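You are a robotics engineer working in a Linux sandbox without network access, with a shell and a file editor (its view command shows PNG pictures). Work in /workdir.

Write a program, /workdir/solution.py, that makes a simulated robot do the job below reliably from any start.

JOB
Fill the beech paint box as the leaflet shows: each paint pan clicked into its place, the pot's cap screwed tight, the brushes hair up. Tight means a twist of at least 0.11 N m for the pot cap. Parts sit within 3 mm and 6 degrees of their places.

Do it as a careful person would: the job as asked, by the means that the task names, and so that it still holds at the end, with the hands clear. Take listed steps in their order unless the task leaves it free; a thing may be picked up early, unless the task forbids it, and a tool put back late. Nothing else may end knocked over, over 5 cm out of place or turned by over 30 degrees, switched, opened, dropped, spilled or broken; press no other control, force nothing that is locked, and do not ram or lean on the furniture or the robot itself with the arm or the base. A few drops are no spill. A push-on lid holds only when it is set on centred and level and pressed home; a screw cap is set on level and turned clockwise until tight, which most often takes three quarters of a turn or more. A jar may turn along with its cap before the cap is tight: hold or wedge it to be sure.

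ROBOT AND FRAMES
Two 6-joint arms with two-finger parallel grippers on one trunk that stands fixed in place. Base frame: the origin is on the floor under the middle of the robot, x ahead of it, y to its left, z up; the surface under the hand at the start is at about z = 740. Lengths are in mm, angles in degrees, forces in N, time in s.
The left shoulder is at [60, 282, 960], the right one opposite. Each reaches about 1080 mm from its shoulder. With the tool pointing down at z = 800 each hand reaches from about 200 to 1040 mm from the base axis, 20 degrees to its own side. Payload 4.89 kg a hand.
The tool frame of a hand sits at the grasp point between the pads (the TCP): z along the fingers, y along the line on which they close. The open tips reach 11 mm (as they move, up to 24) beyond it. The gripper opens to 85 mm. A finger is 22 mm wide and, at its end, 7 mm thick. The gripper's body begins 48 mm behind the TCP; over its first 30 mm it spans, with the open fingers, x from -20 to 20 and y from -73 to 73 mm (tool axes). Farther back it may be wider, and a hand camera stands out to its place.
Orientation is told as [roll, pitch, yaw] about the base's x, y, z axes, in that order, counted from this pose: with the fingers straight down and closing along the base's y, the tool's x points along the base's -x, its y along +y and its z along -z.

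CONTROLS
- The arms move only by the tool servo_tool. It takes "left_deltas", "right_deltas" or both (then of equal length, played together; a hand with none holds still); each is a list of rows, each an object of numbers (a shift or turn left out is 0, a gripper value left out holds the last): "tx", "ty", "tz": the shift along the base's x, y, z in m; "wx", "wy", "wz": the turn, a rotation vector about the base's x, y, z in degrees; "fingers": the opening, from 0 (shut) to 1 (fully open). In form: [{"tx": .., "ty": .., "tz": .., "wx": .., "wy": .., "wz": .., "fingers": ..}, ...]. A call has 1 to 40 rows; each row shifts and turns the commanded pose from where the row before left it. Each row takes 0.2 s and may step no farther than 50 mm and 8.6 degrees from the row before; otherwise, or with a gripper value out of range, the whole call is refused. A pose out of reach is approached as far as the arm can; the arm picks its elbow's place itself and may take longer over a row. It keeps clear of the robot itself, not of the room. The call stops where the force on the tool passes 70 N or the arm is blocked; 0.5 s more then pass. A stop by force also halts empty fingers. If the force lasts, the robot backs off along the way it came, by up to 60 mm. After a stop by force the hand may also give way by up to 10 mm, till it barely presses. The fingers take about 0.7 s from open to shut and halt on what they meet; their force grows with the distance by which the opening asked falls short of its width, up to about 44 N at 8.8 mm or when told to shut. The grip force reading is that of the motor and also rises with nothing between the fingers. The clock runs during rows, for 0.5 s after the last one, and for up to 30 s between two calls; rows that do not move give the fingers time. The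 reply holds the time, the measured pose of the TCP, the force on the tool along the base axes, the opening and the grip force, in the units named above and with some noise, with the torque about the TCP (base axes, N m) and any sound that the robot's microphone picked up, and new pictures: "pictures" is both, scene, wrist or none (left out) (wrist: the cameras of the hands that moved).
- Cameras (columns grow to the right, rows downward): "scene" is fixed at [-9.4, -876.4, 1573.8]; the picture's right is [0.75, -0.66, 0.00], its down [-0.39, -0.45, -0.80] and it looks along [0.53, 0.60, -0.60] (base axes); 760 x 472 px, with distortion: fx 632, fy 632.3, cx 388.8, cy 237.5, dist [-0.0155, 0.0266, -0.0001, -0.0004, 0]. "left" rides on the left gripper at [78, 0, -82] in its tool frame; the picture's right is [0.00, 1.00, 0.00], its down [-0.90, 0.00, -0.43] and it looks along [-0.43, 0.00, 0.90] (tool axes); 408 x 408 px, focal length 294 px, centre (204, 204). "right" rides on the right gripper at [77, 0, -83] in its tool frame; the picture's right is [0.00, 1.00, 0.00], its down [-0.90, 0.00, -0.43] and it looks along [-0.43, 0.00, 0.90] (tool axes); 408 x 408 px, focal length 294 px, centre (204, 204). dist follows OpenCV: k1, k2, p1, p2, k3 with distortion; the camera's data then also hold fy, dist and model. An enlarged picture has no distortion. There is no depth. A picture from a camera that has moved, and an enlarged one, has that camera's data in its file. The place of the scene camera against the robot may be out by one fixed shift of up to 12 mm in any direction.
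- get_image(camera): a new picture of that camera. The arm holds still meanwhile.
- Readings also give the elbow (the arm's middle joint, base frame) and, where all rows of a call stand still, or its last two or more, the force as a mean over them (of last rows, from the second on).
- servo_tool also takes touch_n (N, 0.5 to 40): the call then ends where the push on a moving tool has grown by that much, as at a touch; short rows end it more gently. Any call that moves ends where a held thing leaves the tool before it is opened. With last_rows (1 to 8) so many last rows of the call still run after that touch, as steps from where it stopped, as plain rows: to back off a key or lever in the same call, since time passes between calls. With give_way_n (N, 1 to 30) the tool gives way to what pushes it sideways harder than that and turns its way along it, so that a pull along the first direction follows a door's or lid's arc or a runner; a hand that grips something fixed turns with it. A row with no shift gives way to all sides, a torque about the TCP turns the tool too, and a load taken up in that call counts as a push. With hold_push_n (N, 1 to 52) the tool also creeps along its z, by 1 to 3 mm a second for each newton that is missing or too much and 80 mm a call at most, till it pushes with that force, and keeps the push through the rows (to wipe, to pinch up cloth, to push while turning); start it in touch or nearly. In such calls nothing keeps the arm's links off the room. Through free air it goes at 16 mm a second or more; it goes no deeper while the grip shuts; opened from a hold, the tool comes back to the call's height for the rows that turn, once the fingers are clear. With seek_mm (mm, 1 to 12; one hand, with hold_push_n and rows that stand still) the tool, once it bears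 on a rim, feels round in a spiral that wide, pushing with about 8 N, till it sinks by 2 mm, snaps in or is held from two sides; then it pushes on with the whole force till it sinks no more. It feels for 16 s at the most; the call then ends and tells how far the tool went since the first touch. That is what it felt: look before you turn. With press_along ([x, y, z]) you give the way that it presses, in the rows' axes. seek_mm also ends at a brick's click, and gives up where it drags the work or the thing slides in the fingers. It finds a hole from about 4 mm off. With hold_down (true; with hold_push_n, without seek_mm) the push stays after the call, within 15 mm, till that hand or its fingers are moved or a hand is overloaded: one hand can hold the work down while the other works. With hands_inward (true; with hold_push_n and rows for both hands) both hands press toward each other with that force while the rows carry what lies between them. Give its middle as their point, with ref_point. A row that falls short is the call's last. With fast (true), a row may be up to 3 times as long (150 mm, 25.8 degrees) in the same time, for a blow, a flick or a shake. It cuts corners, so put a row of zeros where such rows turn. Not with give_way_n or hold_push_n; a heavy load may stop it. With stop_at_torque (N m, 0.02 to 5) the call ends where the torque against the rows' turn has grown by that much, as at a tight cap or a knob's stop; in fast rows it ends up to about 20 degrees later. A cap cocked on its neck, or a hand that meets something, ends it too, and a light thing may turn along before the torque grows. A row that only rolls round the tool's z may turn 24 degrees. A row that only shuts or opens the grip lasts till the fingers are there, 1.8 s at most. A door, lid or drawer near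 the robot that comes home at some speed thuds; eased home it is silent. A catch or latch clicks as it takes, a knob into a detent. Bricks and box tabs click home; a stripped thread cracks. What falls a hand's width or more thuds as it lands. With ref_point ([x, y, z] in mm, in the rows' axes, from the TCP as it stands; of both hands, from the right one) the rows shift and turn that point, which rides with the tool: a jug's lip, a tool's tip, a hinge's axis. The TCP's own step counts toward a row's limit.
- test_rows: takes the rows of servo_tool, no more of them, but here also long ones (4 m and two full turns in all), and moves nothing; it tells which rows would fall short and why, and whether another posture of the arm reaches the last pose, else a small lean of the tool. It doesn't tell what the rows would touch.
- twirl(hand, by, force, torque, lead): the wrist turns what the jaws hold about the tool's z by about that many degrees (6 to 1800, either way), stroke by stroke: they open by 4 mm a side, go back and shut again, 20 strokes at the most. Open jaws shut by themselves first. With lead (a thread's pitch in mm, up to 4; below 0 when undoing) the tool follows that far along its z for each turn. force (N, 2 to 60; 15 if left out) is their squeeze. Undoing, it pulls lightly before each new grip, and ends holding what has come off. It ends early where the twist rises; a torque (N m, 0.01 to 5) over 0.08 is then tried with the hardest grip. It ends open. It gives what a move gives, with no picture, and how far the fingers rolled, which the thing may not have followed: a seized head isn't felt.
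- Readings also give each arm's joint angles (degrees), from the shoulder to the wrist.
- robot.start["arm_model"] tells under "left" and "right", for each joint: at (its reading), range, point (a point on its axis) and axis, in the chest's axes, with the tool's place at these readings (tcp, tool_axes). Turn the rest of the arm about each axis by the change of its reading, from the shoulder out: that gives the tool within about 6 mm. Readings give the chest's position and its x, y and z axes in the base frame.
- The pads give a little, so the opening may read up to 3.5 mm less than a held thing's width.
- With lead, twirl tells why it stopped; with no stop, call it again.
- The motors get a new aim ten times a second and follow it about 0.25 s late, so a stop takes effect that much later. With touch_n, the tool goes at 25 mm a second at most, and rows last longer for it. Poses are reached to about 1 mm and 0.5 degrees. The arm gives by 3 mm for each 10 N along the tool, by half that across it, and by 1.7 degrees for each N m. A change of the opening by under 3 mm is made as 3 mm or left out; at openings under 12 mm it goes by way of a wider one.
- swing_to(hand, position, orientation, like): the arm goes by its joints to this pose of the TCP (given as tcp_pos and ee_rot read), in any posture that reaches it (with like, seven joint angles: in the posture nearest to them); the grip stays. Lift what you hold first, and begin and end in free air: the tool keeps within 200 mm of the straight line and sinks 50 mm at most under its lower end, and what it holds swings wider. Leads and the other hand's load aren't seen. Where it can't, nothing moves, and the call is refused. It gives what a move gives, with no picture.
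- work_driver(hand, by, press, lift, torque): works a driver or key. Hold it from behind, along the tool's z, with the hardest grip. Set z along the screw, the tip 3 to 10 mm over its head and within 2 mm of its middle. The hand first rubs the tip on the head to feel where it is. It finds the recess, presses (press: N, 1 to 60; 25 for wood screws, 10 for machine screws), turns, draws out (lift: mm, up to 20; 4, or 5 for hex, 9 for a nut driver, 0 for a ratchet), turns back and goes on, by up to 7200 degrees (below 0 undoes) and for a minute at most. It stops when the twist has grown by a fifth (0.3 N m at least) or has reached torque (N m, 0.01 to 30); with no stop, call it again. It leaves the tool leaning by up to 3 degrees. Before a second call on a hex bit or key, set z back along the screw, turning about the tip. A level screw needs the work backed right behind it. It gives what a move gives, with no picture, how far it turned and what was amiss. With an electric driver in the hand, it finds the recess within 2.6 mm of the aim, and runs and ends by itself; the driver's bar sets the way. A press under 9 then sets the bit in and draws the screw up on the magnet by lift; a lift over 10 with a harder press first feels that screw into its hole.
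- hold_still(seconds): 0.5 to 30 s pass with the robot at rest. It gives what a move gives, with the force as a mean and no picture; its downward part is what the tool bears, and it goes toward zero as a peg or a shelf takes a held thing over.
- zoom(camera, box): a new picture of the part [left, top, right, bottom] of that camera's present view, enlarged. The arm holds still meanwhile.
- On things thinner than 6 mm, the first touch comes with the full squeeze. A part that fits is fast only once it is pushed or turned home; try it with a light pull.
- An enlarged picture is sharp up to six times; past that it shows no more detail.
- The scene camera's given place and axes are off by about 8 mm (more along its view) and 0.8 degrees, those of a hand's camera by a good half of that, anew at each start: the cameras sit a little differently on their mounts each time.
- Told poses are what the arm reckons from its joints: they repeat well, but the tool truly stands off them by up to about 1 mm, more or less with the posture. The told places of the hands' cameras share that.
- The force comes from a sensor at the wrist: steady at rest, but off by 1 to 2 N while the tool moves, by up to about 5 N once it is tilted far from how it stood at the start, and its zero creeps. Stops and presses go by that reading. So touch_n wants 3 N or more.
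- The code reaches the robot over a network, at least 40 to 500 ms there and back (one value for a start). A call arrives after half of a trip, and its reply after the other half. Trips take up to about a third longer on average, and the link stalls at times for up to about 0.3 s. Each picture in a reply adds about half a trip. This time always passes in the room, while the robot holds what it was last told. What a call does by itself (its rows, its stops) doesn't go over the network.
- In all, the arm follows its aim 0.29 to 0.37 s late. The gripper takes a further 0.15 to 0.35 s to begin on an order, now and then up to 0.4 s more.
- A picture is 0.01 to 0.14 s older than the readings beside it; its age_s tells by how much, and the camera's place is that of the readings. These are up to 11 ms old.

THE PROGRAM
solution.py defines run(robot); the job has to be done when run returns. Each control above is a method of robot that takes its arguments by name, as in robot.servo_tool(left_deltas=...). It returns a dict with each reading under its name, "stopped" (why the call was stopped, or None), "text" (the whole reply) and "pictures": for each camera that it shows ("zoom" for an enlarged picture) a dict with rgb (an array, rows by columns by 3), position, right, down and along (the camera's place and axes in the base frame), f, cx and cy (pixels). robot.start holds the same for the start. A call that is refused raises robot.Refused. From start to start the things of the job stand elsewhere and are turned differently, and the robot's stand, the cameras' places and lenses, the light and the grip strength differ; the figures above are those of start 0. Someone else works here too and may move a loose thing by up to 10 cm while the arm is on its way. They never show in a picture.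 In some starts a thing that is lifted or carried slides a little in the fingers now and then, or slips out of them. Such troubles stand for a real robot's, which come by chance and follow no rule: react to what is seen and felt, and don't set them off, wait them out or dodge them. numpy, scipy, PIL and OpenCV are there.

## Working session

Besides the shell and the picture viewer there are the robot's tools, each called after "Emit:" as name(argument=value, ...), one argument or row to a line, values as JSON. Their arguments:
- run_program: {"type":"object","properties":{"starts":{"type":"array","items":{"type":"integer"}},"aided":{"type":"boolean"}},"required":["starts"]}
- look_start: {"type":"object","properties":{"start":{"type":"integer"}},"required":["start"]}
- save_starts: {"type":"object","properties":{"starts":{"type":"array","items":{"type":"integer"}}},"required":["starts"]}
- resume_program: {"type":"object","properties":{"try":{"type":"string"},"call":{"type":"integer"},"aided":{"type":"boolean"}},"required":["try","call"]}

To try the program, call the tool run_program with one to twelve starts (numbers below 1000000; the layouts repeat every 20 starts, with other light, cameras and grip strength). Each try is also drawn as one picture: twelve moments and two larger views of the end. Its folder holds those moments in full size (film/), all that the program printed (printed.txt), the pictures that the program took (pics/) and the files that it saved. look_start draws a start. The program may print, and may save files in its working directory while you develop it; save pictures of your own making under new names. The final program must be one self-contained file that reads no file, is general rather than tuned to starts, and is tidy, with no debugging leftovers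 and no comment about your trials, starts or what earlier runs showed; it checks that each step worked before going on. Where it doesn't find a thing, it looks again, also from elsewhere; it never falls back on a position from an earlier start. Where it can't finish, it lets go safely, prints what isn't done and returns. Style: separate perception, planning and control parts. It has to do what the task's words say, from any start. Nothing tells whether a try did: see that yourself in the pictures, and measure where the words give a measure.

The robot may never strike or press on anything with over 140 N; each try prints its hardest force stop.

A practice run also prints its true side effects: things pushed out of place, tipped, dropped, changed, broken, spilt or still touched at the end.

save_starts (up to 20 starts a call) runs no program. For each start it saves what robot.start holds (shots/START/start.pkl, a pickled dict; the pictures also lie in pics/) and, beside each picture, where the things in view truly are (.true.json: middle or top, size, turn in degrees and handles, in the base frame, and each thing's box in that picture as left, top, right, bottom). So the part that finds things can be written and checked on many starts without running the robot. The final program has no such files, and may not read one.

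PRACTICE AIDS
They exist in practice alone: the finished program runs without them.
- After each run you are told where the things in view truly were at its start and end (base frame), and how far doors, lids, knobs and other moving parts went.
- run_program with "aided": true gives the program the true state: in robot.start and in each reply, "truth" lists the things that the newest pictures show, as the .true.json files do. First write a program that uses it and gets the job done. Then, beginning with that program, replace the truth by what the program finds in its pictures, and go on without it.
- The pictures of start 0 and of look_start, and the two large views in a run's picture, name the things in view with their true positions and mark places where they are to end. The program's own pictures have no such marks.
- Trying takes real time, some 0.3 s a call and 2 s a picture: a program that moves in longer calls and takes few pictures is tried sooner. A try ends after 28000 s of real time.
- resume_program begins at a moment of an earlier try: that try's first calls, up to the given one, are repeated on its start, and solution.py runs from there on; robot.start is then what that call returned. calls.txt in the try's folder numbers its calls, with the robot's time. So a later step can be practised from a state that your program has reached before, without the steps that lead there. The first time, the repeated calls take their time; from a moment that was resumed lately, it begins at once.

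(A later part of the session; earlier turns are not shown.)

```bash
cd /workdir; cat dev/p5*.py
```

```text
# ======================================================================================
# Control
# ======================================================================================

class Trouble(Exception):
    """A step did not work out; it may be tried again."""
    weight = 1


class Missing(Trouble):
    """A search has found nothing, which leaves little hope for the next one."""
    weight = 4


def lose(thing, reason):
    """Marks the thing as one that has to be looked for, and gives the trouble to raise."""
    thing.lost = True
    return Trouble(reason)


def insist(action, tries=3):
    """Does the action, and again if it ends in trouble; the last trouble is passed on."""
    for _ in range(tries - 1):
        try:
            return action()
        except Trouble as trouble:
            print(f"Trying again, as {trouble}.")
    return action()


class Arm:
    """One arm with its gripper and camera."""

    def __init__(self, robot, side):
        self.robot, self.side = robot, side
        self.kinematics = Kinematics(robot.start, side)
        self.bias = frame()     # from the told pose to the one that the camera's place implies
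        self.busy = True        # not parked
        self.neighbour = []     # the other arm, parked
        self.barred = []        # poses that it failed to get to
        self.table = None       # the table's height as this arm reckons it
        self.thing = None       # what it holds,
        self.held = None        # that thing's pose in the tool frame,
        self.source = None      # and where it was taken from
        self.heard = ""
        self.read(robot.start)
        picture = robot.start["pictures"][side]
        self.eye = Eye(inverse(self.pose) @ camera_pose(picture))
        self.wide = Picture(picture, self.eye, self.gap)

    def read(self, reply):
        self.told = hand_pose(reply[self.side + "_tcp_pos"], *reply[self.side + "_ee_rot"])
        self.joints = np.array(reply[self.side + "_joint angles"])[self.kinematics.live]
        self.gap = reply[self.side + "_finger_gap"]
        self.stopped = reply["stopped"] or ""
        self.heard += str(reply.get("heard", ""))
        self.stands_at(self.told @ self.bias)

    def stands_at(self, pose):
        self.pose = pose
        if self.thing:
            self.thing.pose = pose @ self.held

    def hold(self, thing, pose):
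        self.thing, self.held, thing.pose = thing, inverse(self.pose) @ pose, pose

    @property
    def load(self):
        """Points on what it holds, in the tool frame."""
        return apply(self.held, skin_of(self.thing.shape.corners, 12)) if self.thing else None

    def send(self, rows, **options):
        gap, thing = self.gap, self.thing
        try:
            self.read(self.robot.servo_tool(**{self.side + "_deltas": rows}, **options))
        except self.robot.Refused as refusal:
            raise Trouble(f"a move was refused ({refusal})") from refusal
        if thing and ("left the tool" in self.stopped or self.gap < gap - 4):
            brief(self, 'slip')
            self.thing, thing.pose = None, thing.shape.lowered(thing.pose, self.table)
            raise lose(thing, "it slipped out of the fingers")

    def play(self, poses, **options):
        """Sends the tool through the poses, until something stops it."""
        rows = []
        for before, after in zip([self.pose, *poses], poses):
            step = np.r_[(after[:3, 3] - before[:3, 3]) / 1000, rotvec(after @ inverse(before))]
            rows.append(dict(zip(("tx", "ty", "tz", "wx", "wy", "wz"), map(float, step))))
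        for start in range(0, len(rows), 40):
            self.send(rows[start:start + 40], **options)
            if self.stopped:
                break

    def move(self, poses):
        """Goes through the poses; if it doesn't get to the last one, it comes back."""
        path = [self.pose, *poses]
        self.play(poses)
        if not alike(self.pose, path[-1], 8, 4):
            brief(self, 'missed'); log(self.joints, [l for l in self.reply['text'].splitlines() if 'reach' in l])
            self.barred.append(path[-1])
            passed = path[int(np.argmin([norm(pose[:3, 3] - self.pose[:3, 3]) + 5 * norm(
                rotvec(pose @ inverse(self.pose))) for pose in path]))::-1]
            self.play(line(self.pose, passed[0]) + passed[1:])
            raise Trouble("the arm did not get where it was sent")

    def go(self, pose):
        self.move(line(self.pose, pose, LOADED_STEP))

    def rise(self, height):
        self.go(shifted(self.pose, Z * height))

    def feel(self, pose, force=4.0, step=4.0):
        """Goes slowly toward the pose; tells whether it met something."""
        self.play(line(self.pose, pose, step), touch_n=force)
        return bool(self.stopped)

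    def feel_down(self, depth, force=4.0, step=3.0):
        return self.feel(shifted(self.pose, -Z * depth), force, step)

    def feel_round(self):
        """Lets a held thing that bears on a rim feel round for its seat."""
        self.send([{}] * 3, hold_push_n=8, seek_mm=2, press_along=[0, 0, -1])

    def push_down(self, force):
        """Pushes with that force for a moment, and then draws back."""
        self.send([{}] * 8, hold_push_n=force)
        brief(self, 'pressed')
        self.send([{"tz": 0.04}])

    def fingers(self, gap):
        self.send([{"fingers": float(gap / OPEN)}])

    def let_go(self):
        spare, self.thing = self.thing.shape.spare if self.thing else 7, None
        self.fingers(self.gap + 2 + spare)
        self.go(self.pose @ frame(-Z * HOVER))

    def look(self, point=None, width=None):
        """A picture of the whole view, or of a field of that width around the point."""
        size = self.wide.size
        middle, half = size / 2, size[0] / 2
        if point is not None:
            local = apply(inverse(self.pose @ self.eye.mount @ self.eye.error), point)
            half = np.clip(self.wide.focus * width / 2 / local[2], half / 6, half)
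            middle = np.clip(middle + self.wide.focus * local[:2] / local[2], half, size - half)
        box = [float(edge) for edge in (*(middle - half), *(middle + half))]
        picture = Picture(self.robot.zoom(camera=self.side, box=box)["pictures"]["zoom"],
                          self.eye, self.gap)
        self.bias = inverse(self.told) @ picture.tool
        self.stands_at(picture.tool)
        return picture


class Mover:
    """Takes the arms from place to place without touching anything."""

    def __init__(self, world, arms):
        self.world, self.arms = world, arms
        for arm in arms:
            arm.neighbour = parked_bodies(self.other(arm))

    def other(self, arm):
        return self.arms[arm is self.arms[0]]

    def busy_first(self):
        return sorted(self.arms, key=lambda arm: not arm.busy)

    def travel(self, arm, pose):
        other = self.other(arm)
        bodies = self.world.obstacles(arm.thing) + arm_bodies(
            other.kinematics, other.joints, other.gap, 25.0)
        path = plan_path(self.world, arm.kinematics, arm.pose, arm.joints, pose, arm.gap,
                         bodies, arm.load)
        if path is None:
            log('no path', arm.side, P6(arm.pose), arm.joints, P6(pose))
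            arm.barred.append(pose)
            raise Trouble("there is no clear way for the arm")
        arm.busy = True
        arm.move(path)

    def set_fingers(self, arm, gap):
        """Takes the empty fingers to that gap; False if they have no room for that here."""
        if gap is None or abs(gap - arm.gap) < 1.5:
            return True
        room = min(room_for(self.world, arm.kinematics, arm.pose, arm.joints, each,
                            self.world.obstacles()) for each in np.linspace(arm.gap, gap, 7))
        if room < 3:
            return False
        arm.fingers(gap)
        return True

    def park(self, arm):
        if arm.busy:
            self.travel(arm, parking_pose(arm.side))
            arm.busy = False

    def send(self, arm, pose, gap=None):
        """Gets the other arm out of the way, and this one to the pose with that gap."""
        self.park(self.other(arm))
        ready = self.set_fingers(arm, gap)
        self.travel(arm, pose)
        if not (ready or self.set_fingers(arm, gap)):
            raise Trouble("the fingers have no room")

    def tour(self, arm, poses):
        """Takes the open hand to each of the poses that it can get to, and halts there."""
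        for pose in poses:
            try:
                self.send(arm, pose, OPEN)
            except Trouble:
                continue
            yield pose


class Scout:
    """Moves the cameras about to learn where everything is."""

    def __init__(self, world, mover):
        self.world, self.mover, self.arms = world, mover, mover.arms

    def sweep(self, *rounds):
        """Takes each arm in turn over its half of the table, with a picture from each stop."""
        for stops in rounds:
            for arm in self.mover.busy_first():
                poses = overview_poses(arm.side, stops)
                if apart(poses[-1], arm.pose) < apart(poses[0], arm.pose):
                    poses.reverse()
                for _ in self.mover.tour(arm, poses):
                    yield arm, arm.look()

    def survey(self):
        """Finds the box and the leaflet, calibrates both cameras and takes stock."""
        world, pictures = self.world, []
        for arm in self.arms:
            arm.go(hand_pose((*arm.pose[:2, 3], max(1045, arm.pose[2, 3]))))
        for stops in (USUAL_STOPS, OTHER_STOPS):
            pictures += [picture for _, picture in self.sweep(stops)]
            for arm in self.arms:
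                arm.eye.table_tint = table_tint(
                    [picture for picture in (arm.wide, *pictures) if picture.eye is arm.eye])
            world.box = find_box(pictures, world.table)
            world.leaflet = find_leaflet(pictures, world.table)
            if world.box is not None and world.leaflet is not None:
                break
        else:
            raise Trouble("the paint box or its leaflet is not to be seen")
        for arm in self.mover.busy_first():
            insist(partial(self.calibrate, arm))
        world.table = np.mean([arm.table for arm in self.arms])
        leaflet = find_leaflet(pictures, world.table)
        world.leaflet = world.leaflet if leaflet is None else leaflet
        self.take_stock()

    def view_box(self, arm):
        """Fits the box to what the arm sees from afar; None if it is not about where it was."""
        world, wide = self.world, arm.look()
        pose = box_from_afar(wide, world)
        pictures = [wide] + [arm.look(apply(pose, (x, 0, BOARD_TOP)), 190) for x in (-55, 55)]
        result = fit(pictures, BOX, pose, (1.5, 0.8, 0.5), (15, 15, 5, 1, 1, 4), world.parts())
        result.tolerance = 0.6
        log('view_box', round(result.support, 2), P6(inverse(world.box) @ result.pose))
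        if result.support > 0.65 and tilt_of(result.pose) < 0.6 * arm.eye.doubt + 0.3:
            return result
        return None

    def views_of_box(self, arm, count):
        """Fits of the box from up to that many sides; it is sought anew if it has been moved."""
        world = self.world
        for attempt, stops in enumerate((USUAL_STOPS, OTHER_STOPS, USUAL_STOPS)):
            poses = calibration_viewpoints(world, arm, count + attempt)
            results = [self.view_box(arm) for _ in self.mover.tour(arm, poses)]
            results = [result for result in results if result]
            if len(results) > 0.6 * count:
                world.move_box(level((*results[-1].pose[:2, 3], world.table),
                                     yaw_of(results[-1].pose)))
                return results
            box = find_box([picture for _, picture in self.sweep(stops)], world.table)
            if box is not None:
                world.move_box(box)
        raise Trouble("the paint box is not to be seen")

    def check_box(self):
        self.views_of_box(self.mover.busy_first()[0], 1)

    def calibrate(self, arm):
        """Learns the camera's true mounting from views of the box, and its height by a touch."""
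        world, results = self.world, self.views_of_box(arm, 5)
        views = [agreed_matches(result) for result in results]
        box, disagreement = calibrate(arm.eye, views, world.box, 3.0)
        log('calibrated', arm.side, round(disagreement, 1), P6(box), P6(arm.eye.error))
        if disagreement > 4:
            arm.eye.error, arm.eye.scale = frame(), 1.0
            raise Trouble("the views of the box do not agree")
        world.box = level(box[:3, 3], yaw_of(box))
        touched = level((*box[:2, 3], self.touch_board(arm)), yaw_of(box))
        if abs(touched[2, 3] - box[2, 3]) < 4:
            world.box = calibrate(arm.eye, views, touched, 0.4)[0]
        arm.table, arm.eye.doubt = world.box[2, 3], 1.5
        arm.eye.middle = finger_middle([result.matches[0].picture for result in results])
        log('touched', touched[2, 3], P6(world.box), P6(arm.eye.error), 'middle', arm.eye.middle)

    def touch_board(self, arm):
        """The table's height, from a touch of the shut fingers on the box's bare wood."""
        world, options = self.world, []
        spot = apply(world.box, (47, -8, BOARD_TOP + tip_reach(0) + 40))
        for pose in [hand_pose(spot, yaw=yaw) for yaw in range(-150, 151, 30)]:
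            found = reachable(world, arm, shifted(pose, -20 * Z), 0, world.obstacles(), HOVER)
            if found:
                options.append((abs(found[0] - arm.joints).max(), pose))
        if not options:
            return world.box[2, 3]
        self.mover.send(arm, min(options, key=first)[1], 0)
        arm.look()
        arm.feel_down(48, step=4)
        height = arm.pose[2, 3] - tip_reach(0) - BOARD_TOP
        arm.rise(HOVER)
        seen = fit([arm.look()], BOX, world.box, (3, 2, 1), (3, 3, 3, 0.5, 0.5, 1), world.parts())
        log('after touch', round(seen.support, 2), round(seen.length), P6(inverse(world.box) @ seen.pose))
        if seen.support < 0.6:
            raise Trouble("the box has been moved")
        return height

    def notice(self, arm, picture, things, bodies):
        """Zooms in on whatever in the picture the bodies don't explain, to see what it is."""
        found, shapes = [], [shape for shape in RESTING_UPS if not shape.slender]

        def keep(candidates):
            found.extend([seen for seen in candidates
                          if seen.quality > 0.42 and assign([seen], things)][:1])

        for brush in [thing for thing in things if thing.shape.slender]:
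            for middle, yaw in long_patches(picture, brush.tint, arm.table + BRUSH_HEIGHT, bodies):
                keep([recognise_brush(arm.look(middle, 200), brush, middle, yaw)])
        bodies = bodies + [seen.body for seen in found]
        for spot, size in strange_spots(picture, arm.table, bodies):
            if size < 90 and all(norm(seen.shape.middle(seen.pose) - spot) > 14 for seen in found):
                keep(recognise(arm.look(spot, 100), spot, shapes, arm.table))
        return found

    def take_stock(self):
        """Sweeps the table for all the things that are not yet in the box."""
        wanted, found = [thing for thing in self.world.things if not thing.done], []
        for thing in wanted:
            thing.lost = True
        for arm, picture in self.sweep(USUAL_STOPS, OTHER_STOPS):
            bodies = self.world.known_bodies() + [seen.body for seen in found]
            found += self.notice(arm, picture, wanted, bodies)
            if len(assign(found, wanted)) == len(wanted):
                break
        for thing, seen in assign(found, wanted):
            thing.pose, thing.lost = seen.pose, thing.shape.slender
            log('stock', thing.name, round(seen.quality, 2), round(colour_gap(seen.tint, thing.tint), 1), thing.shape.middle(seen.pose))
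        for thing in wanted:
            if thing.shape.slender and thing.pose is not None:
                self.examine(thing, thing.shape.middle(thing.pose), 20)

    def examine(self, thing, middle, reach):
        """Looks for the thing from three sides, within the reach of the point."""
        width = 2 * (reach + thing.shape.radius) + 20
        arm, poses = stereo_viewpoints(self.world, self.arms, middle, max(280, 1.1 * width))
        pictures = [arm.look(middle, width) for _ in self.mover.tour(arm, poses)]
        pose = locate(pictures, self.world, thing, middle, reach) if len(pictures) > 1 else None
        if pose is not None and reach > 20:
            thing.pose = pose
            self.examine(thing, thing.shape.middle(pose), 20)
        elif pose is not None:
            self.world.record(thing, pose)

    def likely_places(self, thing):
        """Points with a reach around them: its last place, strange spots, and the box."""
        world, shape = self.world, thing.shape
        if thing.pose is not None:
            last = shape.middle(thing.pose)
            if world.near_home(thing):
                yield shape.middle(world.home(thing)), 20
            yield np.array([*last[:2], world.table + 18]), 105
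        for arm, picture in self.sweep(USUAL_STOPS, OTHER_STOPS):
            for spot, size in strange_spots(picture, arm.table, world.known_bodies()):
                if 0.8 * shape.radius < size < 2.5 * shape.radius + 25:
                    yield spot, 60 if shape.slender else 20
        for x in (-60, 60):
            yield apply(world.box, (x, 0, BOARD_TOP)), 105

    def find(self, thing):
        """Looks for a thing that has been moved or dropped, or was not seen so far."""
        for middle, reach in self.likely_places(thing):
            log('find', thing.name, middle, reach)
            self.examine(thing, middle, reach)
            if not thing.lost:
                return
        raise Missing("it is nowhere to be seen")

    def inspect(self, things):
        """Looks at the box from three sides; a thing that isn't in its place is done no more."""
        world, pictures = self.world, []
        for result in self.views_of_box(self.mover.busy_first()[0], 3):
            for matches in result.matches:
                matches.picture.told = world.box @ inverse(result.pose) @ matches.picture.told
                pictures.append(matches.picture)
        poses = {thing: pose_at_home(pictures, world, thing) for thing in things}
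        right = [thing for thing, pose in poses.items()
                 if pose is not None and world.at_home(thing, pose)]
        for thing, pose in poses.items():
            if not any(thing in (each, each.base) for each in right):
                thing.done, thing.fast, thing.lost = False, False, True
                if pose is not None and world.in_hole(thing, pose):
                    world.record(thing, pose)
```

```bash
cd /workdir; cat dev/p6*.py
```

```text
NUDGE = 5.0     # how far the box may slide when a thing is worked into it


class Gauge:
    """Measures from close by: the thing to be taken, the thing held, and its place in the box."""

    def __init__(self, world):
        self.world = world
        self.middle = None      # where the held thing seemed to be in the hand when it was taken,
        self.support = 0.0      # and how well that was borne out

    def lying(self, arm, thing):
        """Measures the thing, which has to lie about where it was seen."""
        shape, pose = thing.shape, thing.pose
        if abs(shape.lowest(pose) - arm.table) < 2.5:
            pose = shape.lowered(pose, arm.table)
        middle = shape.middle(pose)
        poses = [swivelled(pose, middle, Z * turn * 80 / shape.radius)
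                 for turn in (0, -1, 1, -2, 2)]
        picture = arm.look(middle, 2 * shape.radius + 30)
        upright = tilt_of(pose) < 1 or shape.slender
        spread = (5, 5, 0.5, 0.3, 0.3, 6) if upright else (5, 5, 1, 3, 3, 6)
        seen = sighting(picture, shape, poses, 7, spread, self.world.screens(thing), 0.5)
        log('lying', thing.name, round(seen.quality, 2), P6(inverse(pose) @ seen.pose))
        if seen.quality < 0.4 or not has_its_colour([picture], self.world, thing, seen.pose):
            raise lose(thing, "it is not where it was")
        thing.pose = seen.pose if upright else shape.settled(seen.pose)

    def close_up(self, arm):
        """A picture of the held thing, and its fit there; it can only lie off along the pads."""
        shape, pose = arm.thing.shape, arm.thing.pose
        picture = arm.look(shape.middle(pose), 2 * shape.radius + 35)
        closing, screens = arm.pose[:3, 1], self.world.screens(arm.thing)
        up = pose[:3, :3] @ arm.source[2, :3]
        return picture, fit(
            [picture], shape, search(picture, shape, [arm.thing.pose], 4, 0.35, screens)[1],
            (0.7, 0.5, 0.35), (3, 0.01, 0.02, 0.01, 0.1, 0.01), screens, arm.thing.pose,
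            np.c_[np.cross(closing, up), closing, up])

    def grip(self, arm, thing, grasp):
        """Measures the thing, now centred between the pads, while it still lies on its support."""
        closing = arm.pose[:3, 1]
        pose = swivelled(thing.pose, grasp[:3, 3], turn_between(grasp[:3, 1], closing))
        arm.source = shifted(pose, closing * (
            (arm.pose[:3, 3] - grasp[:3, 3]) @ closing + arm.eye.middle))
        arm.hold(thing, arm.source)
        _, result = self.close_up(arm)
        log('grip', round(result.support, 2), round(result.length), P6(inverse(thing.pose) @ result.pose), P6(inverse(arm.pose) @ result.pose))
        self.middle = thing.shape.middle(inverse(arm.pose) @ result.pose)
        self.support = result.support
        if result.support > 0.3:
            arm.hold(thing, result.pose)

    def box(self, arm, pictures):
        """Measures the box, which has to stand about where it was seen."""
        world = self.world

        def fitted(pose):
            result = fit(pictures, BOX, pose, (2, 1, 0.5), (10, 10, 0.8, 0.15, 0.15, 4),
                         world.parts(), level((*pose[:2, 3], arm.table), yaw_of(pose)))
            return replace(result, tolerance=0.8)

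        seen = fitted(world.box)
        if seen.support < 0.85:
            poses = [world.box @ turned(Z * yaw) for yaw in (0, -2, 2, -4, 4)]
            pose = search(pictures[0], BOX, poses, 12, 1.5, world.parts())[1]
            seen = max(seen, fitted(pose), key=attrgetter("support"))
        log('box', round(seen.support, 2), round(seen.length), P6(inverse(world.box) @ seen.pose))
        if seen.support < 0.68:
            world.box_doubt = 110.0
            raise Trouble("the box is not where it was")
        world.move_box(seen.pose)

    def over_seat(self, arm, trusting):
        """Measures the box, and checks that the held thing still sits in the fingers as it did."""
        shape, (near, result) = arm.thing.shape, self.close_up(arm)
        slide = norm(shape.middle(result.pose) - apply(arm.pose, self.middle))
        log('load', round(result.support, 2), round(slide, 2), P6(inverse(arm.thing.pose) @ result.pose))
        self.box(arm, [arm.look(), near])
        if not trusting and (slide > (2.0 if shape.slender else 0.8)
                             or result.support < 0.5 * self.support):
            raise Trouble("it slid in the fingers")

    def seated(self, arm, thing):
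        """Measures the thing in its place, where it has to be."""
        world, shape = self.world, thing.shape
        if world.box_doubt:
            self.box(arm, [arm.look()])
        home = world.home(thing, thing.pose)
        result = fit([arm.look(shape.middle(home), 2 * shape.radius + 25)], shape, home,
                     (1.5, 1, 0.7), (3, 3, 0.3, 1, 1, 2), world.screens(thing))
        log('seated', round(result.support, 2), round(result.length), P6(inverse(home) @ result.pose), np.array(world.off_home(thing, result.pose)))
        top = Z * shape.size[2]
        thing.pose = shifted(home, (apply(result.pose, top) - apply(home, top)) * [1, 1, 0])
        if result.support < 0.5 or not world.on_seat(thing, result.pose):
            raise lose(thing, "it does not sit in its place")


class Handler:
    """Takes things up, puts them in their places and fastens them."""

    def __init__(self, world, mover):
        self.world, self.mover, self.gauge = world, mover, Gauge(world)

    def planner(self, thing):
        return Planner(self.world, self.mover.arms, thing)

    def height(self, thing):
        return self.world.off_home(thing, thing.pose)[1]

    def advance(self, thing, afresh):
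        """Takes the thing into its place, or a step nearer to it."""
        arm = None
        if self.world.in_hole(thing, thing.pose):
            self.straighten(thing)
        elif not self.world.on_seat(thing, thing.pose):
            thing.fast = False
            transfer = self.approach(thing, partial(Planner.carry, afresh=afresh))
            if not transfer.width:
                self.drag(thing, transfer)
                return
            arm = self.take(thing, transfer)
            arm.rise(HOVER)
            if not transfer.home:
                self.set_down(arm, transfer.goal)
                return
            self.put_home(arm, transfer.goal, trusting=afresh)
        elif thing.shape is CAP and not thing.fast:
            arm = self.take(thing, self.approach(thing, Planner.regrip))
            self.screw(arm)
            arm.let_go()
        if thing.shape is PAN and not thing.fast:
            arm = self.press(thing)
        if arm and not thing.shape.slender:
            self.gauge.seated(arm, thing)
        thing.done = True

    def approach(self, thing, plan):
        """Brings a hand over the thing as planned, and measures the thing from there."""
        for _ in range(4):
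            transfer, expected = plan(self.planner(thing)), thing.pose
            if transfer is None:
                raise lose(thing, "no hand can get at it")
            log('plan', thing.name, transfer.arm.side, transfer.home, P6(transfer.hold), round(transfer.width), thing.shape.middle(transfer.goal))
            self.mover.send(transfer.arm, shifted(expected @ transfer.hold, Z * HOVER),
                            transfer.opening if transfer.width else 0)
            self.gauge.lying(transfer.arm, thing)
            if apart(expected, thing.pose) < 3:
                return transfer
        raise lose(thing, "it does not keep its place")

    def drag(self, thing, transfer):
        """Draws the thing along under the shut fingers; afterwards it has to be looked for."""
        arm, way = transfer.arm, (transfer.goal - thing.pose)[:3, 3]
        arm.feel_down(HOVER + 30, step=5)
        brief(arm, 'drag from')
        arm.play(line(arm.pose, shifted(arm.pose, way), 4), hold_push_n=3)
        brief(arm, 'drag to')
        arm.rise(HOVER)
        thing.pose, thing.lost = transfer.goal, True

    def take(self, thing, transfer):
        """Shuts the fingers on the thing; if that fails, the hand comes up again."""
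        arm, shape, grasp = transfer.arm, thing.shape, thing.pose @ transfer.hold
        arm.go(shifted(grasp, Z * (HOVER - 10)))
        if arm.feel(grasp, step=5):
            brief(arm, 'met')
            arm.barred.append(grasp)
            arm.go(shifted(grasp, Z * HOVER))
            raise lose(thing, "the fingers met something")
        arm.fingers(0)
        brief(arm, 'gripped')
        narrower = transfer.width - arm.gap
        on_its_side = shape is ERASER and transfer.width < 20 and 2.6 < narrower < 5
        if -2 < narrower < 4.5 and not on_its_side:
            self.gauge.grip(arm, thing, grasp)
            return arm
        arm.fingers(transfer.opening)
        arm.rise(HOVER)
        if on_its_side:
            thing.pose = shape.lowered(swivelled(
                thing.pose, shape.middle(thing.pose), thing.pose[:3, 0] * 90), arm.table)
            raise Trouble("it lies on its side")
        raise lose(thing, "the fingers did not get hold of it")

    def set_down(self, arm, pose):
        """Sets the held thing down at this pose."""
        thing = arm.thing
        self.mover.send(arm, shifted(pose @ inverse(arm.held), Z * HOVER))
        self.lower_and_let_go(arm)
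        thing.lost = abs(thing.pose[2, 3] - pose[2, 3]) > 6
        thing.pose = shifted(pose, (thing.pose - pose)[:3, 3] * [1, 1, 0])

    def lower_and_let_go(self, arm):
        arm.feel_down(arm.thing.shape.lowest(arm.thing.pose) - self.world.table + 8, step=4)
        brief(arm, 'set down')
        arm.let_go()

    def put_back(self, arm):
        """Frees the hand: the thing goes back where it came from or else straight down."""
        world, thing = self.world, arm.thing
        try:
            if thing.base and world.on_seat(thing, thing.pose):
                arm.let_go()
            else:
                arm.rise(max(0, HOVER - self.height(thing)))
                self.set_down(arm, self.planner(thing).put_back(arm))
        except Trouble:
            thing.lost = True
            if arm.thing:
                self.lower_and_let_go(arm)

    def line_up(self, arm, trusting):
        """Brings the held thing to a little above its seat, always from straight above."""
        world, thing = self.world, arm.thing
        for _ in range(3):
            goal = shifted(world.home(thing, thing.pose), Z * (thing.depth + 4))
            pose = goal @ inverse(arm.held)
            if norm(rotvec(pose @ inverse(arm.pose))) < 0.7:
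                pose = shifted(arm.pose, (goal - thing.pose)[:3, 3])
            above = shifted(pose, 6 * Z)
            arm.move(line(arm.pose, above, LOADED_STEP) + [above] + line(above, pose, 3))
            self.gauge.over_seat(arm, trusting)
            miss = inverse(world.home(thing, thing.pose)) @ thing.pose
            log('miss', P6(miss))
            if norm(miss[:2, 3]) < (0.7 if thing.shape.slender else 0.45) \
                    and norm(rotvec(miss)) < 1.5:
                return

    def insert(self, arm, trusting):
        """Lowers the held thing into its seat; on the rim, it feels round for the way in."""
        thing = arm.thing
        for _ in range(3):
            self.line_up(arm, trusting)
            arm.feel_down(thing.depth + 12)
            brief(arm, f'touch at {self.height(thing):.1f} {(inverse(self.world.home(thing, thing.pose)) @ thing.pose)[:2, 3]}')
            if self.height(thing) > thing.entered:
                arm.feel_down(thing.depth + 12, force=10)
                brief(arm, f'firmer {self.height(thing):.1f}')
            if self.height(thing) > thing.depth - 1.2 and self.height(thing) > thing.entered:
                self.world.box_doubt = NUDGE
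                arm.feel_round()
                brief(arm, f'sought {self.height(thing):.1f}')
            if self.height(thing) < thing.entered:
                return
            arm.rise(thing.depth + 8 - self.height(thing))
        raise Trouble("it does not go in")

    def put_home(self, arm, goal, trusting):
        thing = arm.thing
        self.mover.send(arm, shifted(goal @ inverse(arm.held), Z * HOVER))
        self.gauge.over_seat(arm, trusting)
        arm.heard = ""
        self.insert(arm, trusting)
        if thing.shape is PAN:
            if "snap" not in arm.heard:
                arm.feel_down(25, 24, 2)
                brief(arm, f'press {self.height(thing):.1f}')
            thing.fast = "snap" in arm.heard
        if thing.shape is CAP:
            self.screw(arm)
        arm.let_go()

    def straighten(self, brush):
        """Shuts the fingers for a moment on a brush that leans in its hole."""
        if self.world.on_seat(brush, brush.pose):
            return
        transfer = self.planner(brush).righting()
        if transfer is None:
            raise Trouble("no hand can get at it")
        arm = transfer.arm
        log('righting', arm.side, P6(transfer.hold), brush.pose[:3, 2], (transfer.goal @ transfer.hold)[:3, 1])
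        self.mover.send(arm, transfer.goal @ transfer.hold @ frame(-Z * HOVER), transfer.opening)
        self.gauge.box(arm, [arm.look()])
        if not arm.feel(self.world.home(brush) @ transfer.hold @ frame(-Y * arm.eye.middle)):
            arm.fingers(0)
            brief(arm, 'righted')
        arm.let_go()
        brush.pose = self.world.home(brush)

    def press(self, pan):
        """Presses a pan that lies in its slot home with the shut fingers."""
        arm = self.approach(pan, Planner.press).arm
        arm.heard = ""
        for _ in range(2):
            if "snap" not in arm.heard:
                arm.feel_down(HOVER + 14, step=5)
                brief(arm, 'on top')
                arm.push_down(50)
        arm.rise(HOVER - 15)
        pan.fast = True
        return arm

    def screw(self, arm):
        """Turns the held cap clockwise, stroke by stroke, until it is down and tight."""
        cap, self.world.box_doubt = arm.thing, NUDGE
        for _ in range(8):
            if self.twist(arm, free_roll(self.world, arm, cap, -6), 6, 0.12):
                if self.height(cap) > 2.2:
                    self.twist(arm, free_roll(self.world, arm, cap, 6)[:30], 4, 0.5)
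                    continue
                if self.twist(arm, free_roll(self.world, arm, cap, -1.5)[:14], 12, 0.2):
                    cap.fast = True
                    return
            self.change_grip(arm)
        raise lose(cap, "it does not get tight")

    def twist(self, arm, poses, push, torque):
        """Turns through the poses under a push; tells whether the twist grew to the torque."""
        arm.play(poses, hold_push_n=push, stop_at_torque=torque)
        brief(arm, f'stroke {len(poses)} j6 {arm.joints[5]:.0f} h {self.height(arm.thing):.1f}')
        return bool(poses) and "torque" in arm.stopped

    def change_grip(self, arm):
        """Opens the fingers, turns the hand back as far as it goes and takes the cap again."""
        cap, pose, gap = arm.thing, arm.pose, arm.gap
        arm.thing = None
        arm.fingers(gap + 9)
        arm.rise(4)
        arm.move(free_roll(self.world, arm, cap, 8))
        arm.rise(pose[2, 3] - arm.pose[2, 3])
        arm.fingers(0)
        brief(arm, 'regripped')
        if abs(arm.gap - gap) > 3:
            arm.fingers(gap + 9)
            arm.rise(HOVER)
            raise lose(cap, "the fingers did not get hold of it")
        arm.hold(cap, cap.pose)


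class Job:
    """The leaflet's steps in their order, each checked and, if need be, tried again."""

    def __init__(self, robot):
        self.world = World(things_in_order())
        self.mover = Mover(self.world, [Arm(robot, side) for side in ("left", "right")])
        self.scout, self.handler = Scout(self.world, self.mover), Handler(self.world, self.mover)

    def free_hands(self):
        for arm in self.mover.arms:
            if arm.thing:
                self.handler.put_back(arm)

    def fill_in(self, thing):
        """Works on the thing until it is in its place; after each trouble it looks again."""
        troubles, shaken = 0, False
        for arm in self.mover.arms:
            arm.barred.clear()
        for _ in range(16):
            try:
                if shaken:
                    self.free_hands()
                    self.scout.check_box()
                    if troubles % 4 == 0:
                        self.scout.take_stock()
                    thing.lost = thing.lost or troubles > 1
                if thing.lost:
                    self.scout.find(thing)
                afresh, shaken = shaken and troubles % 3 == 0, False
                self.handler.advance(thing, afresh)
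                if thing.done and thing.shape.slender:
                    self.scout.inspect([thing])
            except Trouble as trouble:
                print(f"The {thing.name}: {trouble}.")
                log('TROUBLE', thing.name, trouble)
                troubles, shaken = troubles + trouble.weight, True
            if thing.done or troubles > 9:
                break
        insist(self.free_hands)

    def fill_box(self):
        things = self.world.things
        insist(self.scout.survey)
        for _ in range(3):
            for thing in things:
                TAG[0] = thing.name
                if not thing.done and (thing.base is None or thing.base.done):
                    self.fill_in(thing)
            insist(partial(self.scout.inspect, [thing for thing in things if thing.done]))
            if all(thing.done for thing in things):
                break

    def finish(self):
        try:
            insist(self.free_hands)
            for arm in self.mover.busy_first():
                insist(partial(self.mover.park, arm))
        except Trouble as trouble:
            print(f"The hands could not be parked, as {trouble}.")
        undone = [thing.name for thing in self.world.things if not thing.done]
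        print("Not done: " + ", ".join(undone) if undone else "The paint box is filled.")


def run(robot):
    job = Job(robot)
    try:
        job.fill_box()
    except Trouble as trouble:
        print(f"Stopped, as {trouble}.")
    finally:
        job.finish()
```

```bash
cd /workdir; cat dev/build.sh; echo ------; cat dev/debug.py; echo ------; cat dev/exp7.py; echo ------; cat dev/lib.py; echo -----; cat dev/ed.py; echo ----; cat dev/clean.py
```

```text
#!/bin/bash
# build.sh [extra files...]: concatenates the parts (and extras) into solution.py
cd /workdir; cat dev/p[0-9]_*.py "$@" > solution.py; python3 -m py_compile solution.py && wc -l solution.py
------


# ---- development only ----
import pickle as _pk, time as _tm, traceback as _tb
np.set_printoptions(precision=2,suppress=True,linewidth=200)
PICS=[]; TAG=['']; TRUTH=[None]
def P6(T): return np.r_[T[:3,3],rotvec(T)]
_STREAM=open('data.stream','wb')
_look=Arm.look
def _look2(self,point=None,width=None):
    p=_look(self,point,width); p.index=len(PICS); w=WORLD[0]
    PICS.append(0); _pk.dump(dict(rgb=p.rgb.astype(np.uint8),told=p.told,f=p.told_focus,centre=p.centre,gap=p.gap,side=self.side,mount=self.eye.mount,error=self.eye.error,scale=self.eye.scale,doubt=self.eye.doubt,middle=self.eye.middle,tt=self.eye.table_tint,truth=TRUTH[0],tag=TAG[0],tcp=self.pose,point=point,width=width,held=self.held,source=self.source,thing=self.thing and self.thing.name,box=w.box,table=w.table,leaflet=w.leaflet,rests=dict(w.brush_rests),things={t.name:(t.pose,t.done) for t in w.things},lost=[t.name for t in w.things if t.lost]),_STREAM); _STREAM.flush()
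    return p
Arm.look=_look2
WORLD=[]
_winit=World.__init__
def _winit2(self,*a,**k): _winit(self,*a,**k); WORLD[:]=[self]
World.__init__=_winit2
CLOCK=[0,None,0]
_read=Arm.read
def _read2(self,reply):
    _read(self,reply); CLOCK[0]=reply['clock']; CLOCK[1]=reply; self.reply=reply
Arm.read=_read2
_LOG=open('log.txt','w')
def log(*a):
    print(f'[{CLOCK[0]:.0f}s p{len(PICS)}]',*a,file=_LOG,flush=True)
def brief(arm,tag=''):
    r=arm.reply; s=arm.side
    log(tag,r[s+'_tcp_pos'],r[s+'_ee_rot'],'F',r[s+'_wrist_force'],'M',r[s+'_moment'],'gap',r[s+'_finger_gap'],r[s+'_grip_force'],'|',(r['stopped'] or '')[:70],r.get('heard',''))
_run=run
def run(robot):
    try: MAIN(robot)
    except Exception: _tb.print_exc()
    finally: dump(); print('cpu',_tm.process_time(),'clock',CLOCK[0],'pics',len(PICS))
MAIN=_run
CALLS=[0]; CHECK={}
class _Count:
    def __init__(s,r): s.r=r; s.start=r.start; s.Refused=r.Refused
    def __getattr__(s,n):
        f=getattr(s.r,n)
        def g(**k):
            CALLS[0]+=1; r=f(**k); TRUTH[0]=r.get('truth'); return r
        return g
def checkpoint(job,tag):
    w=job.world
    CHECK[CALLS[0]]=dict(tag=tag,box=w.box,table=w.table,leaflet=w.leaflet,rests=dict(w.brush_rests),things={t.name:(t.pose,t.done,t.fast,t.lost) for t in w.things},
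        arms=[dict(mount=a.eye.mount,error=a.eye.error,scale=a.eye.scale,doubt=a.eye.doubt,middle=a.eye.middle,tt=a.eye.table_tint,bias=a.bias,busy=a.busy,table=a.table,kin=dict(a.kinematics.__dict__),wide=dict(rgb=np.zeros((408,408,0),np.uint8),position=a.wide.told[:3,3],right=a.wide.told[:3,0],down=a.wide.told[:3,1],along=a.wide.told[:3,2],f=a.wide.told_focus,cx=204,cy=204)) for a in job.mover.arms])
    _pk.dump(CHECK,open('check.pkl','wb')); log('checkpoint',CALLS[0],tag)
_fill=Job.fill_in
def _fill2(self,thing): checkpoint(self,thing.name); _fill(self,thing)
Job.fill_in=_fill2
_insp=Scout.inspect
def _insp2(self,things):
    if len(things)>1: TAG[0]='inspect'; checkpoint(self,'inspect')
    return _insp(self,things)
Scout.inspect=_insp2
def restore(robot,c):
    job=Job.__new__(Job); w=job.world=World(things_in_order(),c['table'],c['box'],0.0,c['leaflet'],c['rests']); arms=[]
    for t in w.things: t.pose,t.done,t.fast,t.lost=c['things'][t.name]
    for side,d in zip(('left','right'),c['arms']):
        a=Arm.__new__(Arm); a.robot=robot; a.side=side; a.kinematics=Kinematics.__new__(Kinematics); a.kinematics.__dict__.update(d['kin'])
        a.bias,a.busy,a.table=d['bias'],d['busy'],d['table']; a.thing=a.held=a.source=None; a.heard=''; a.barred=[]
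        a.eye=Eye(d['mount'],d['error'],d['scale'],d['doubt'],d['middle'],d['tt']); a.read(robot.start); a.wide=Picture(d['wide'],a.eye,85); arms.append(a)
    job.mover=Mover(w,arms); job.scout=Scout(w,job.mover); job.handler=Handler(w,job.mover); job.scout.survey=lambda:None
    return job
def named(w,n): return [t for t in w.things if t.name.startswith(n)][0]
MAIN=lambda robot:_run(_Count(robot))
def true_name(t): return {'eraser':'block eraser','dish':'mixing dish','pot':'square water pot','cap':'pot cap'}.get(t.name,t.name.replace(' pan',' paint pan').replace(' brush',' paintbrush'))
_exam=Scout.examine
def _exam2(self,thing,middle,reach):
    _exam(self,thing,middle,reach)
    for x in TRUTH[0] or []:
        if x['name']==true_name(thing): log('   true',x['centre'],'tilt',x.get('tilt'),'in box',apply(inverse(self.world.box),x['centre']).round(),'lost' if thing.lost else '')
Scout.examine=_exam2
------

_put=Handler.put_home; DROPPED=set(); RNG=[]
def _put2(self,arm,goal,trusting):
    thing,w=arm.thing,self.world
    if not RNG: RNG.append(np.random.default_rng(int(w.box[0,3]*100)))
    rng=RNG[0]
    if thing.name not in DROPPED:
        DROPPED.add(thing.name)
        if thing.shape is not PAN or rng.uniform()<.5:
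            a,b=arm.pose,goal@inverse(arm.held); u=rng.uniform(.35,1.); big=rng.uniform()<.6 and not thing.shape.slender
            for k in range(40):
                tilt=rng.uniform(65,105) if big and k<25 else rng.uniform(0,45)
                p=a.copy(); p[:3,3]+=(b-a)[:3,3]*u; p[2,3]=w.table+(100 if tilt<45 else 115+k*1.5)
                p[:3,:3]=rot(Z*rng.uniform(-60,60))@p[:3,:3]@rot(Y*tilt*rng.choice([-1,1]))
                other=self.mover.other(arm)
                if reachable(w,arm,p,60,w.obstacles(thing)) and plan_path(w,arm.kinematics,arm.pose,arm.joints,p,arm.gap,w.obstacles(thing)+arm.neighbour,arm.load):
                    self.mover.send(arm,p); arm.thing=None; arm.fingers(min(85,arm.gap+30)); arm.send([{}]*3)
                    thing.pose=thing.shape.lowered(thing.pose,arm.table); log('DROP',thing.name,round(tilt),p[:3,3])
                    raise lose(thing,'it was let fall for practice')
    _put(self,arm,goal,trusting)
Handler.put_home=_put2
------
import sys,glob,pickle,time,json,re
sys.path.insert(0,'/workdir/dev')
for _f in sorted(glob.glob('/workdir/dev/p[0-9]_*.py')): exec(compile(open(_f).read(),_f,'exec'))
from show import montage
TAG=['']
VERBOSE=[True]
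def log(*a):
    if VERBOSE[0]: print(*a)
def brief(*a): pass
np.set_printoptions(precision=3,suppress=True,linewidth=190)
def overlay(pic,items,sc=1.0,bodies=(),matches=()):
    im=cv2.resize(pic.rgb.astype(np.uint8),None,fx=sc,fy=sc,interpolation=cv2.INTER_CUBIC)
    for shape,pose in items:
        _,px,n,l=visible_edges(pic,shape,pose,[pic.hand,*bodies])
        for u in ((px+.5)*sc-.5).round().astype(int): cv2.circle(im,tuple(map(int,u)),1,(255,0,0),-1) if sc>1.3 else cv2.line(im,tuple(map(int,u)),tuple(map(int,u)),(255,0,0))
    for m in matches:
        if m.picture is pic:
            for u,w in zip(((m.pixels+.5)*sc-.5).round().astype(int),m.weights):
                if w>0: cv2.line(im,tuple(map(int,u)),tuple(map(int,u)),(0,255,0))
    return im
def told_mount(start,side):
    T=frame(start[side+'_tcp_pos'],Rotation.from_euler('xyz',start[side+'_ee_rot'],degrees=True).as_matrix()@FINGERS_DOWN)
    return inverse(T)@camera_pose(start['pictures'][side])
def load_start(s): return pickle.load(open(f'/workdir/shots/{s%20}/start.pkl','rb'))
def truths(s):
    out={}
    for f in glob.glob(f'/workdir/shots/{s%20}/pics/*.true.json'):
        d=json.load(open(f)); d=d if isinstance(d,list) else d.get('things',d)
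        for t in d: out[t['name']]=t
    return out
def P6(T): return np.r_[T[:3,3],rotvec(T)]
def load_run(name):
    import os
    if os.path.exists(f'/workdir/runs/{name}/data.pkl'): D=pickle.load(open(f'/workdir/runs/{name}/data.pkl','rb'))
    else:
        D=dict(pics=[]); f=open(f'/workdir/runs/{name}/data.stream','rb')
        while f.peek(1): D['pics'].append(pickle.load(f))
    class Lazy:
        def __len__(s): return len(D['pics'])
        def __getitem__(s,i): return [one(d) for d in D['pics'][i]] if isinstance(i,slice) else cached(i)
    cached=lru_cache(12)(lambda i:one(D['pics'][i]))
    def one(d):
        T=d['told']; e=Eye(d['mount'],d['error'],d['scale'],d['doubt'],d.get('middle',0),d.get('tt',(0.07,0,4.9)))
        p=Picture(dict(rgb=d['rgb'],position=T[:3,3],right=T[:3,0],down=T[:3,1],along=T[:3,2],f=d['f'],cx=d['centre'][0]+.5,cy=d['centre'][1]+.5),e,d['gap'])
        p.d=d; p.tag=d['tag']; return p
    return D,Lazy()
SH={t.name:t.shape for t in things_in_order()}

def world_at(p):
    d=p.d; w=World(things_in_order(),d['table'],d['box'],0.0,d['leaflet'],d['rests'])
    for t in w.things: t.pose,t.done=d['things'][t.name]; t.lost=t.name in d['lost'] if 'lost' in d else t.pose is None
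    return w
def named(w,n): return [t for t in w.things if t.name.startswith(n)][0]
-----
def sub(path, a, b):
    path=path if path.startswith('/') else '/workdir/dev/'+path
    s=open(path).read(); assert s.count(a)==1,(path,a,s.count(a)); open(path,'w').write(s.replace(a,b))
----
import glob,re,ast,sys
src=''.join(open(f).read() for f in sorted(glob.glob('/workdir/dev/p[0-9]_*.py')))
dev=re.compile(r'^\s*(if evidence > 0 and par == 0.5: log\(|log\(|brief\(|TAG\[0\])')
src=''.join(l for l in src.splitlines(True) if not dev.match(l))
out=sys.argv[1]; open(out,'w').write(src)
tree=ast.parse(src); lines=src.splitlines(); print(len(lines),'lines')
for i,l in enumerate(lines,1):
    if len(l)>100 or l!=l.rstrip() or re.search(r'\b(P6|TAG|brief|truth)\b|[^.]\blog\(',l): print('LINE',i,l)
used={}
for n in ast.walk(tree):
    k=n.id if isinstance(n,ast.Name) and isinstance(n.ctx,ast.Load) else n.attr if isinstance(n,ast.Attribute) and isinstance(n.ctx,ast.Load) else None
    if k: used[k]=used.get(k,0)+1
for n in ast.walk(tree):
    if isinstance(n,(ast.Import,ast.ImportFrom)): names=[a.asname or a.name for a in n.names]
    elif isinstance(n,(ast.FunctionDef,ast.ClassDef)): names=[n.name]
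    elif isinstance(n,ast.Name) and isinstance(n.ctx,ast.Store): names=[n.id]
    elif isinstance(n,ast.Attribute) and isinstance(n.ctx,ast.Store): names=[n.attr]
    else: continue
    for k in names:
        if k not in used and k not in('_','__init__','run'): print('UNUSED',n.lineno,k)
import builtins
top={n.id for s in tree.body for n in ast.walk(s) if isinstance(n,ast.Name) and isinstance(n.ctx,ast.Store) and not isinstance(s,(ast.FunctionDef,ast.ClassDef))}
top|={s.name for s in tree.body if isinstance(s,(ast.FunctionDef,ast.ClassDef))}|{a.asname or a.name for s in tree.body if isinstance(s,(ast.Import,ast.ImportFrom)) for a in s.names}|set(dir(builtins))
funcs=[s for s in tree.body if isinstance(s,ast.FunctionDef)]+[f for c in tree.body if isinstance(c,ast.ClassDef) for f in c.body if isinstance(f,ast.FunctionDef)]
for f in funcs:
    st={n.id for n in ast.walk(f) if isinstance(n,ast.Name) and isinstance(n.ctx,ast.Store)}|{n.arg for n in ast.walk(f) if isinstance(n,ast.arg)}|{n.name for n in ast.walk(f) if isinstance(n,(ast.FunctionDef,ast.ExceptHandler)) and n is not f and n.name}
    ld={n.id for n in ast.walk(f) if isinstance(n,ast.Name) and isinstance(n.ctx,ast.Load)}
    for k in st-ld-{'_','self'}: print('LOCAL UNUSED',f.name,k)
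    for k in ld-st-top: print('UNDEFINED',f.name,k)
```

```bash
cd /workdir; ls runs | tail -30; ls runs/027* | head -30; d=$(ls -d runs/027*116* 2>/dev/null | head -1); echo $d; free -g; nproc; df -h /workdir | tail -1
```

```text
025_start26
025_start41
025_start42
025_start43
025_start45
025_start46
025_start48
025_start49
025_start56
025_start57
026_start100
026_start101
026_start102
026_start103
026_start104
026_start105
026_start106
026_start107
026_start108
026_start109
027_start110
027_start111
027_start112
027_start113
027_start114
027_start115
027_start116
027_start117
027_start118
027_start119
runs/027_start110:
calls.txt
film
film.png
pics
printed.txt
solution.py

runs/027_start111:
calls.txt
film
film.png
pics
printed.txt
solution.py

runs/027_start112:
calls.txt
film
film.png
pics
printed.txt
solution.py

runs/027_start113:
calls.txt
film
film.png
pics
printed.txt
runs/027_start116
               total        used        free      shared  buff/cache   available
Mem:               3           0           3           0           0           3
Swap:              0           0           0
2
/dev/vda        252G   18G   64G  22% /
```

```bash
cd /workdir; cat runs/027_start116/printed.txt | head -60; wc -l runs/027_start116/calls.txt; ls runs/027_start116/pics | wc -l; ls runs/027_start116/pics | tail -8; cat dev/resume.py; cat dev/t75.py; cat dev/t11.py
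```

```text
The teal pan: the fingers did not get hold of it.
The grey pan: it slipped out of the fingers.
The grey pan: it is nowhere to be seen.
The grey pan: it is nowhere to be seen.
The grey pan: it is nowhere to be seen.
The black pan: it slipped out of the fingers.
The pot: it does not go in.
The pot: it slid in the fingers.
The pot: it does not go in.
The pot: it slid in the fingers.
The pot: it does not go in.
The pot: it does not go in.
The pot: it slid in the fingers.
The pot: it slid in the fingers.
The pot: it slid in the fingers.
The pot: it does not go in.
The grey pan: it is not where it was.
The grey pan: the fingers did not get hold of it.
The grey pan: it is nowhere to be seen.
The grey pan: it is nowhere to be seen.
The pot: it does not go in.
The pot: it does not go in.
The pot: it slid in the fingers.
The pot: it slipped out of the fingers.
The pot: it does not go in.
The pot: it does not go in.
The pot: it does not go in.
The pot: it does not go in.
The pot: it does not go in.
The pot: it does not go in.
The grey pan: it is not where it was.
The grey pan: it is nowhere to be seen.
The grey pan: the fingers did not get hold of it.
The grey pan: it is nowhere to be seen.
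The pot: it does not go in.
The pot: it does not go in.
The pot: it does not go in.
The pot: it does not go in.
The pot: it does not go in.
The pot: it does not go in.
The pot: it does not go in.
The pot: it does not go in.
The pot: it does not go in.
The pot: it does not go in.
Not done: grey pan, pot, cap
3293 runs/027_start116/calls.txt
2896
992_zoom.json
992_zoom.png
994_zoom.json
994_zoom.png
996_zoom.json
996_zoom.png
999_zoom.json
999_zoom.png
# usage: resume.py RUN TAG [exp.py]  -> builds solution.py that resumes at that checkpoint
import sys,pickle,base64,zlib,subprocess
C=pickle.load(open(f'/workdir/runs/{sys.argv[1]}/check.pkl','rb'))
k=[k for k,c in C.items() if c['tag'].startswith(sys.argv[2])][0]
open('/workdir/dev/_res.py','w').write(f'''
import base64 as _b, zlib as _z
_C=_pk.loads(_z.decompress(_b.b64decode({base64.b64encode(zlib.compress(pickle.dumps(C[k])))!r})))
def EXP(job):
    try: job.fill_box()
    finally: job.finish()
def MAIN(robot):
    CALLS[0]={k}; EXP(restore(_Count(robot),_C))
''')
subprocess.run(['/workdir/dev/build.sh','dev/debug.py','dev/_res.py']+sys.argv[3:]); print('call',k)
import sys,glob,numpy as np
from PIL import Image, ImageDraw
runs=sys.argv[2:]; rows=[]
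for r in runs:
    f=sorted(glob.glob(f'/workdir/runs/{r}/pics/*.png'),key=lambda x:int(x.split('/')[-1].split('_')[0]))
    ims=[Image.open(x).convert('RGB').resize((400,400),Image.LANCZOS) for x in (f[-5],f[-4],f[-2],f[-1])]
    ImageDraw.Draw(ims[0]).text((5,5),r,fill=(255,255,0))
    rows.append(np.hstack([np.array(i) for i in ims]))
Image.fromarray(np.vstack(rows)).save(f'/workdir/viz/{sys.argv[1]}.png')
exec(open('dev/lib.py').read())
class A:
    def __init__(s,st,side):
        s.side=side; s.kinematics=Kinematics(st,side); s.joints=s.kinematics.solve(parking_pose(side)); s.busy=False; s.eye=Eye(told_mount(st,side)); s.pose=parking_pose(side); s.barred=[]; s.wide=Picture(st['pictures'][side],s.eye,85)
LF={0:(892.,-30.,-1.),1:(832.,-178.,-1.),2:(756.,-30.,2.),3:(732.,26.,-2.5),4:(752.,-18.,-1.),5:(756.,-34.,0.5),6:(748.,138.,0.5),7:(748.,110.,2.),8:(748.,-178.,0.5),9:(848.,90.,0.5),10:(824.,86.,-8.5),11:(752,170,.5),12:(808.,74.,0.5),13:(852.,-98.,0.5),14:(896.,42.,0.5),15:(892.,-62.,2.),16:(812.,146.,0.5),17:(752.,-46.,0.5),18:(808.,18.,-1.),19:(860.,86.,0.5)}
def mk(s,flip=0):
    st=load_start(s); tr=truths(s); arms=[A(st,'left'),A(st,'right')]
    for a,b in (arms,arms[::-1]): a.neighbour=parked_bodies(b); a.eye.doubt=1.5
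    w=World(things_in_order()); b=tr['beech paint box']; w.box=level([*b['centre'][:2],740],b['yaw']); w.leaflet=level([*LF[s][:2],740],LF[s][2])
    for t in w.things:
        n={'eraser':'block eraser','dish':'mixing dish','pot':'square water pot','cap':'pot cap'}.get(t.name,t.name.replace(' pan',' paint pan').replace(' brush',' paintbrush'))
        if n not in tr: continue
        d=tr[n]
        if 'brush' in n:
            yaw=(d['yaw']+90)%180-90-90+180*flip
            t.pose=t.shape.settled(t.shape.resting(-X,[*d['centre'][:2],751.5],yaw))
            w.brush_rests[n]=level([*t.pose[:2,3],740],yaw)
        else: t.pose=level([*d['centre'][:2],740],d['yaw'])
    return w,arms
def solve(w,arms,t):
    out=[]
    for k in range(5):
        t0=time.time(); m=Planner(w,arms,t).carry(); t1=time.time()
        if m is None: out.append(f'{t.name}:NONE t{t1-t0:.1f}'); break
        a=m.arm; p0=shifted(t.pose@m.hold,Z*HOVER); p1=shifted(m.goal@m.hold,Z*HOVER)
        pa=plan_path(w,a.kinematics,a.pose,a.joints,p0,m.opening,w.obstacles())
        out.append(f"{t.name.split()[0]}:{a.side[0]}{'' if m.home else '*'} w{m.width:.0f} l{angle_between(p0[:3,2],-Z):.0f}/{angle_between(p1[:3,2],-Z):.0f} v{Planner(w,arms,t).box_in_view(a,m.goal@m.hold,m.width):.0f} p{pa and len(pa)} t{t1-t0:.1f}")
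        for o in arms:
            o.busy=o is a; o.pose=shifted(p1,Z*30) if o is a else parking_pose(o.side); o.joints=o.kinematics.solve(o.pose)
        t.pose=m.goal
        if m.home: t.done=True; break
    return out
if __name__=='__main__':
  for s in eval(sys.argv[1]):
    for flip in (0,1):
        w,arms=mk(s,flip); out=[]
        for t in w.things:
            if t.base and t.base.pose is None: t.base.pose=w.home(t.base)
            if t.pose is None or (flip and not t.shape.slender): t.pose=w.home(t); t.done=True; continue
            o=solve(w,arms,t)
            if t.shape.slender or len(o)>1 or ' l0/0' not in o[0] or 'w42' in o[0] or 'w19' in o[0] or re.search(r' v[12]?\d\d ',o[0]): out+=o
        print(s,flip,' | '.join(out))
```

```bash
cd /workdir; python3 dev/t75.py f116 027_start116; head -20 runs/027_start116/calls.txt; grep -n "left the tool" runs/027_start116/calls.txt | head
```

```text
1 1.1 s servo_tool
2 2.3 s servo_tool
3 5.4 s servo_tool
4 7.2 s servo_tool
5 7.5 s zoom
6 10.1 s servo_tool
7 10.5 s zoom
8 12.5 s servo_tool
9 12.9 s zoom
10 15.5 s servo_tool
11 15.8 s zoom
12 18.4 s servo_tool
13 20.5 s servo_tool
14 20.9 s zoom
15 23.5 s servo_tool
16 23.8 s zoom
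17 25.9 s servo_tool
18 26.3 s zoom
19 28.9 s servo_tool
20 29.3 s zoom
```

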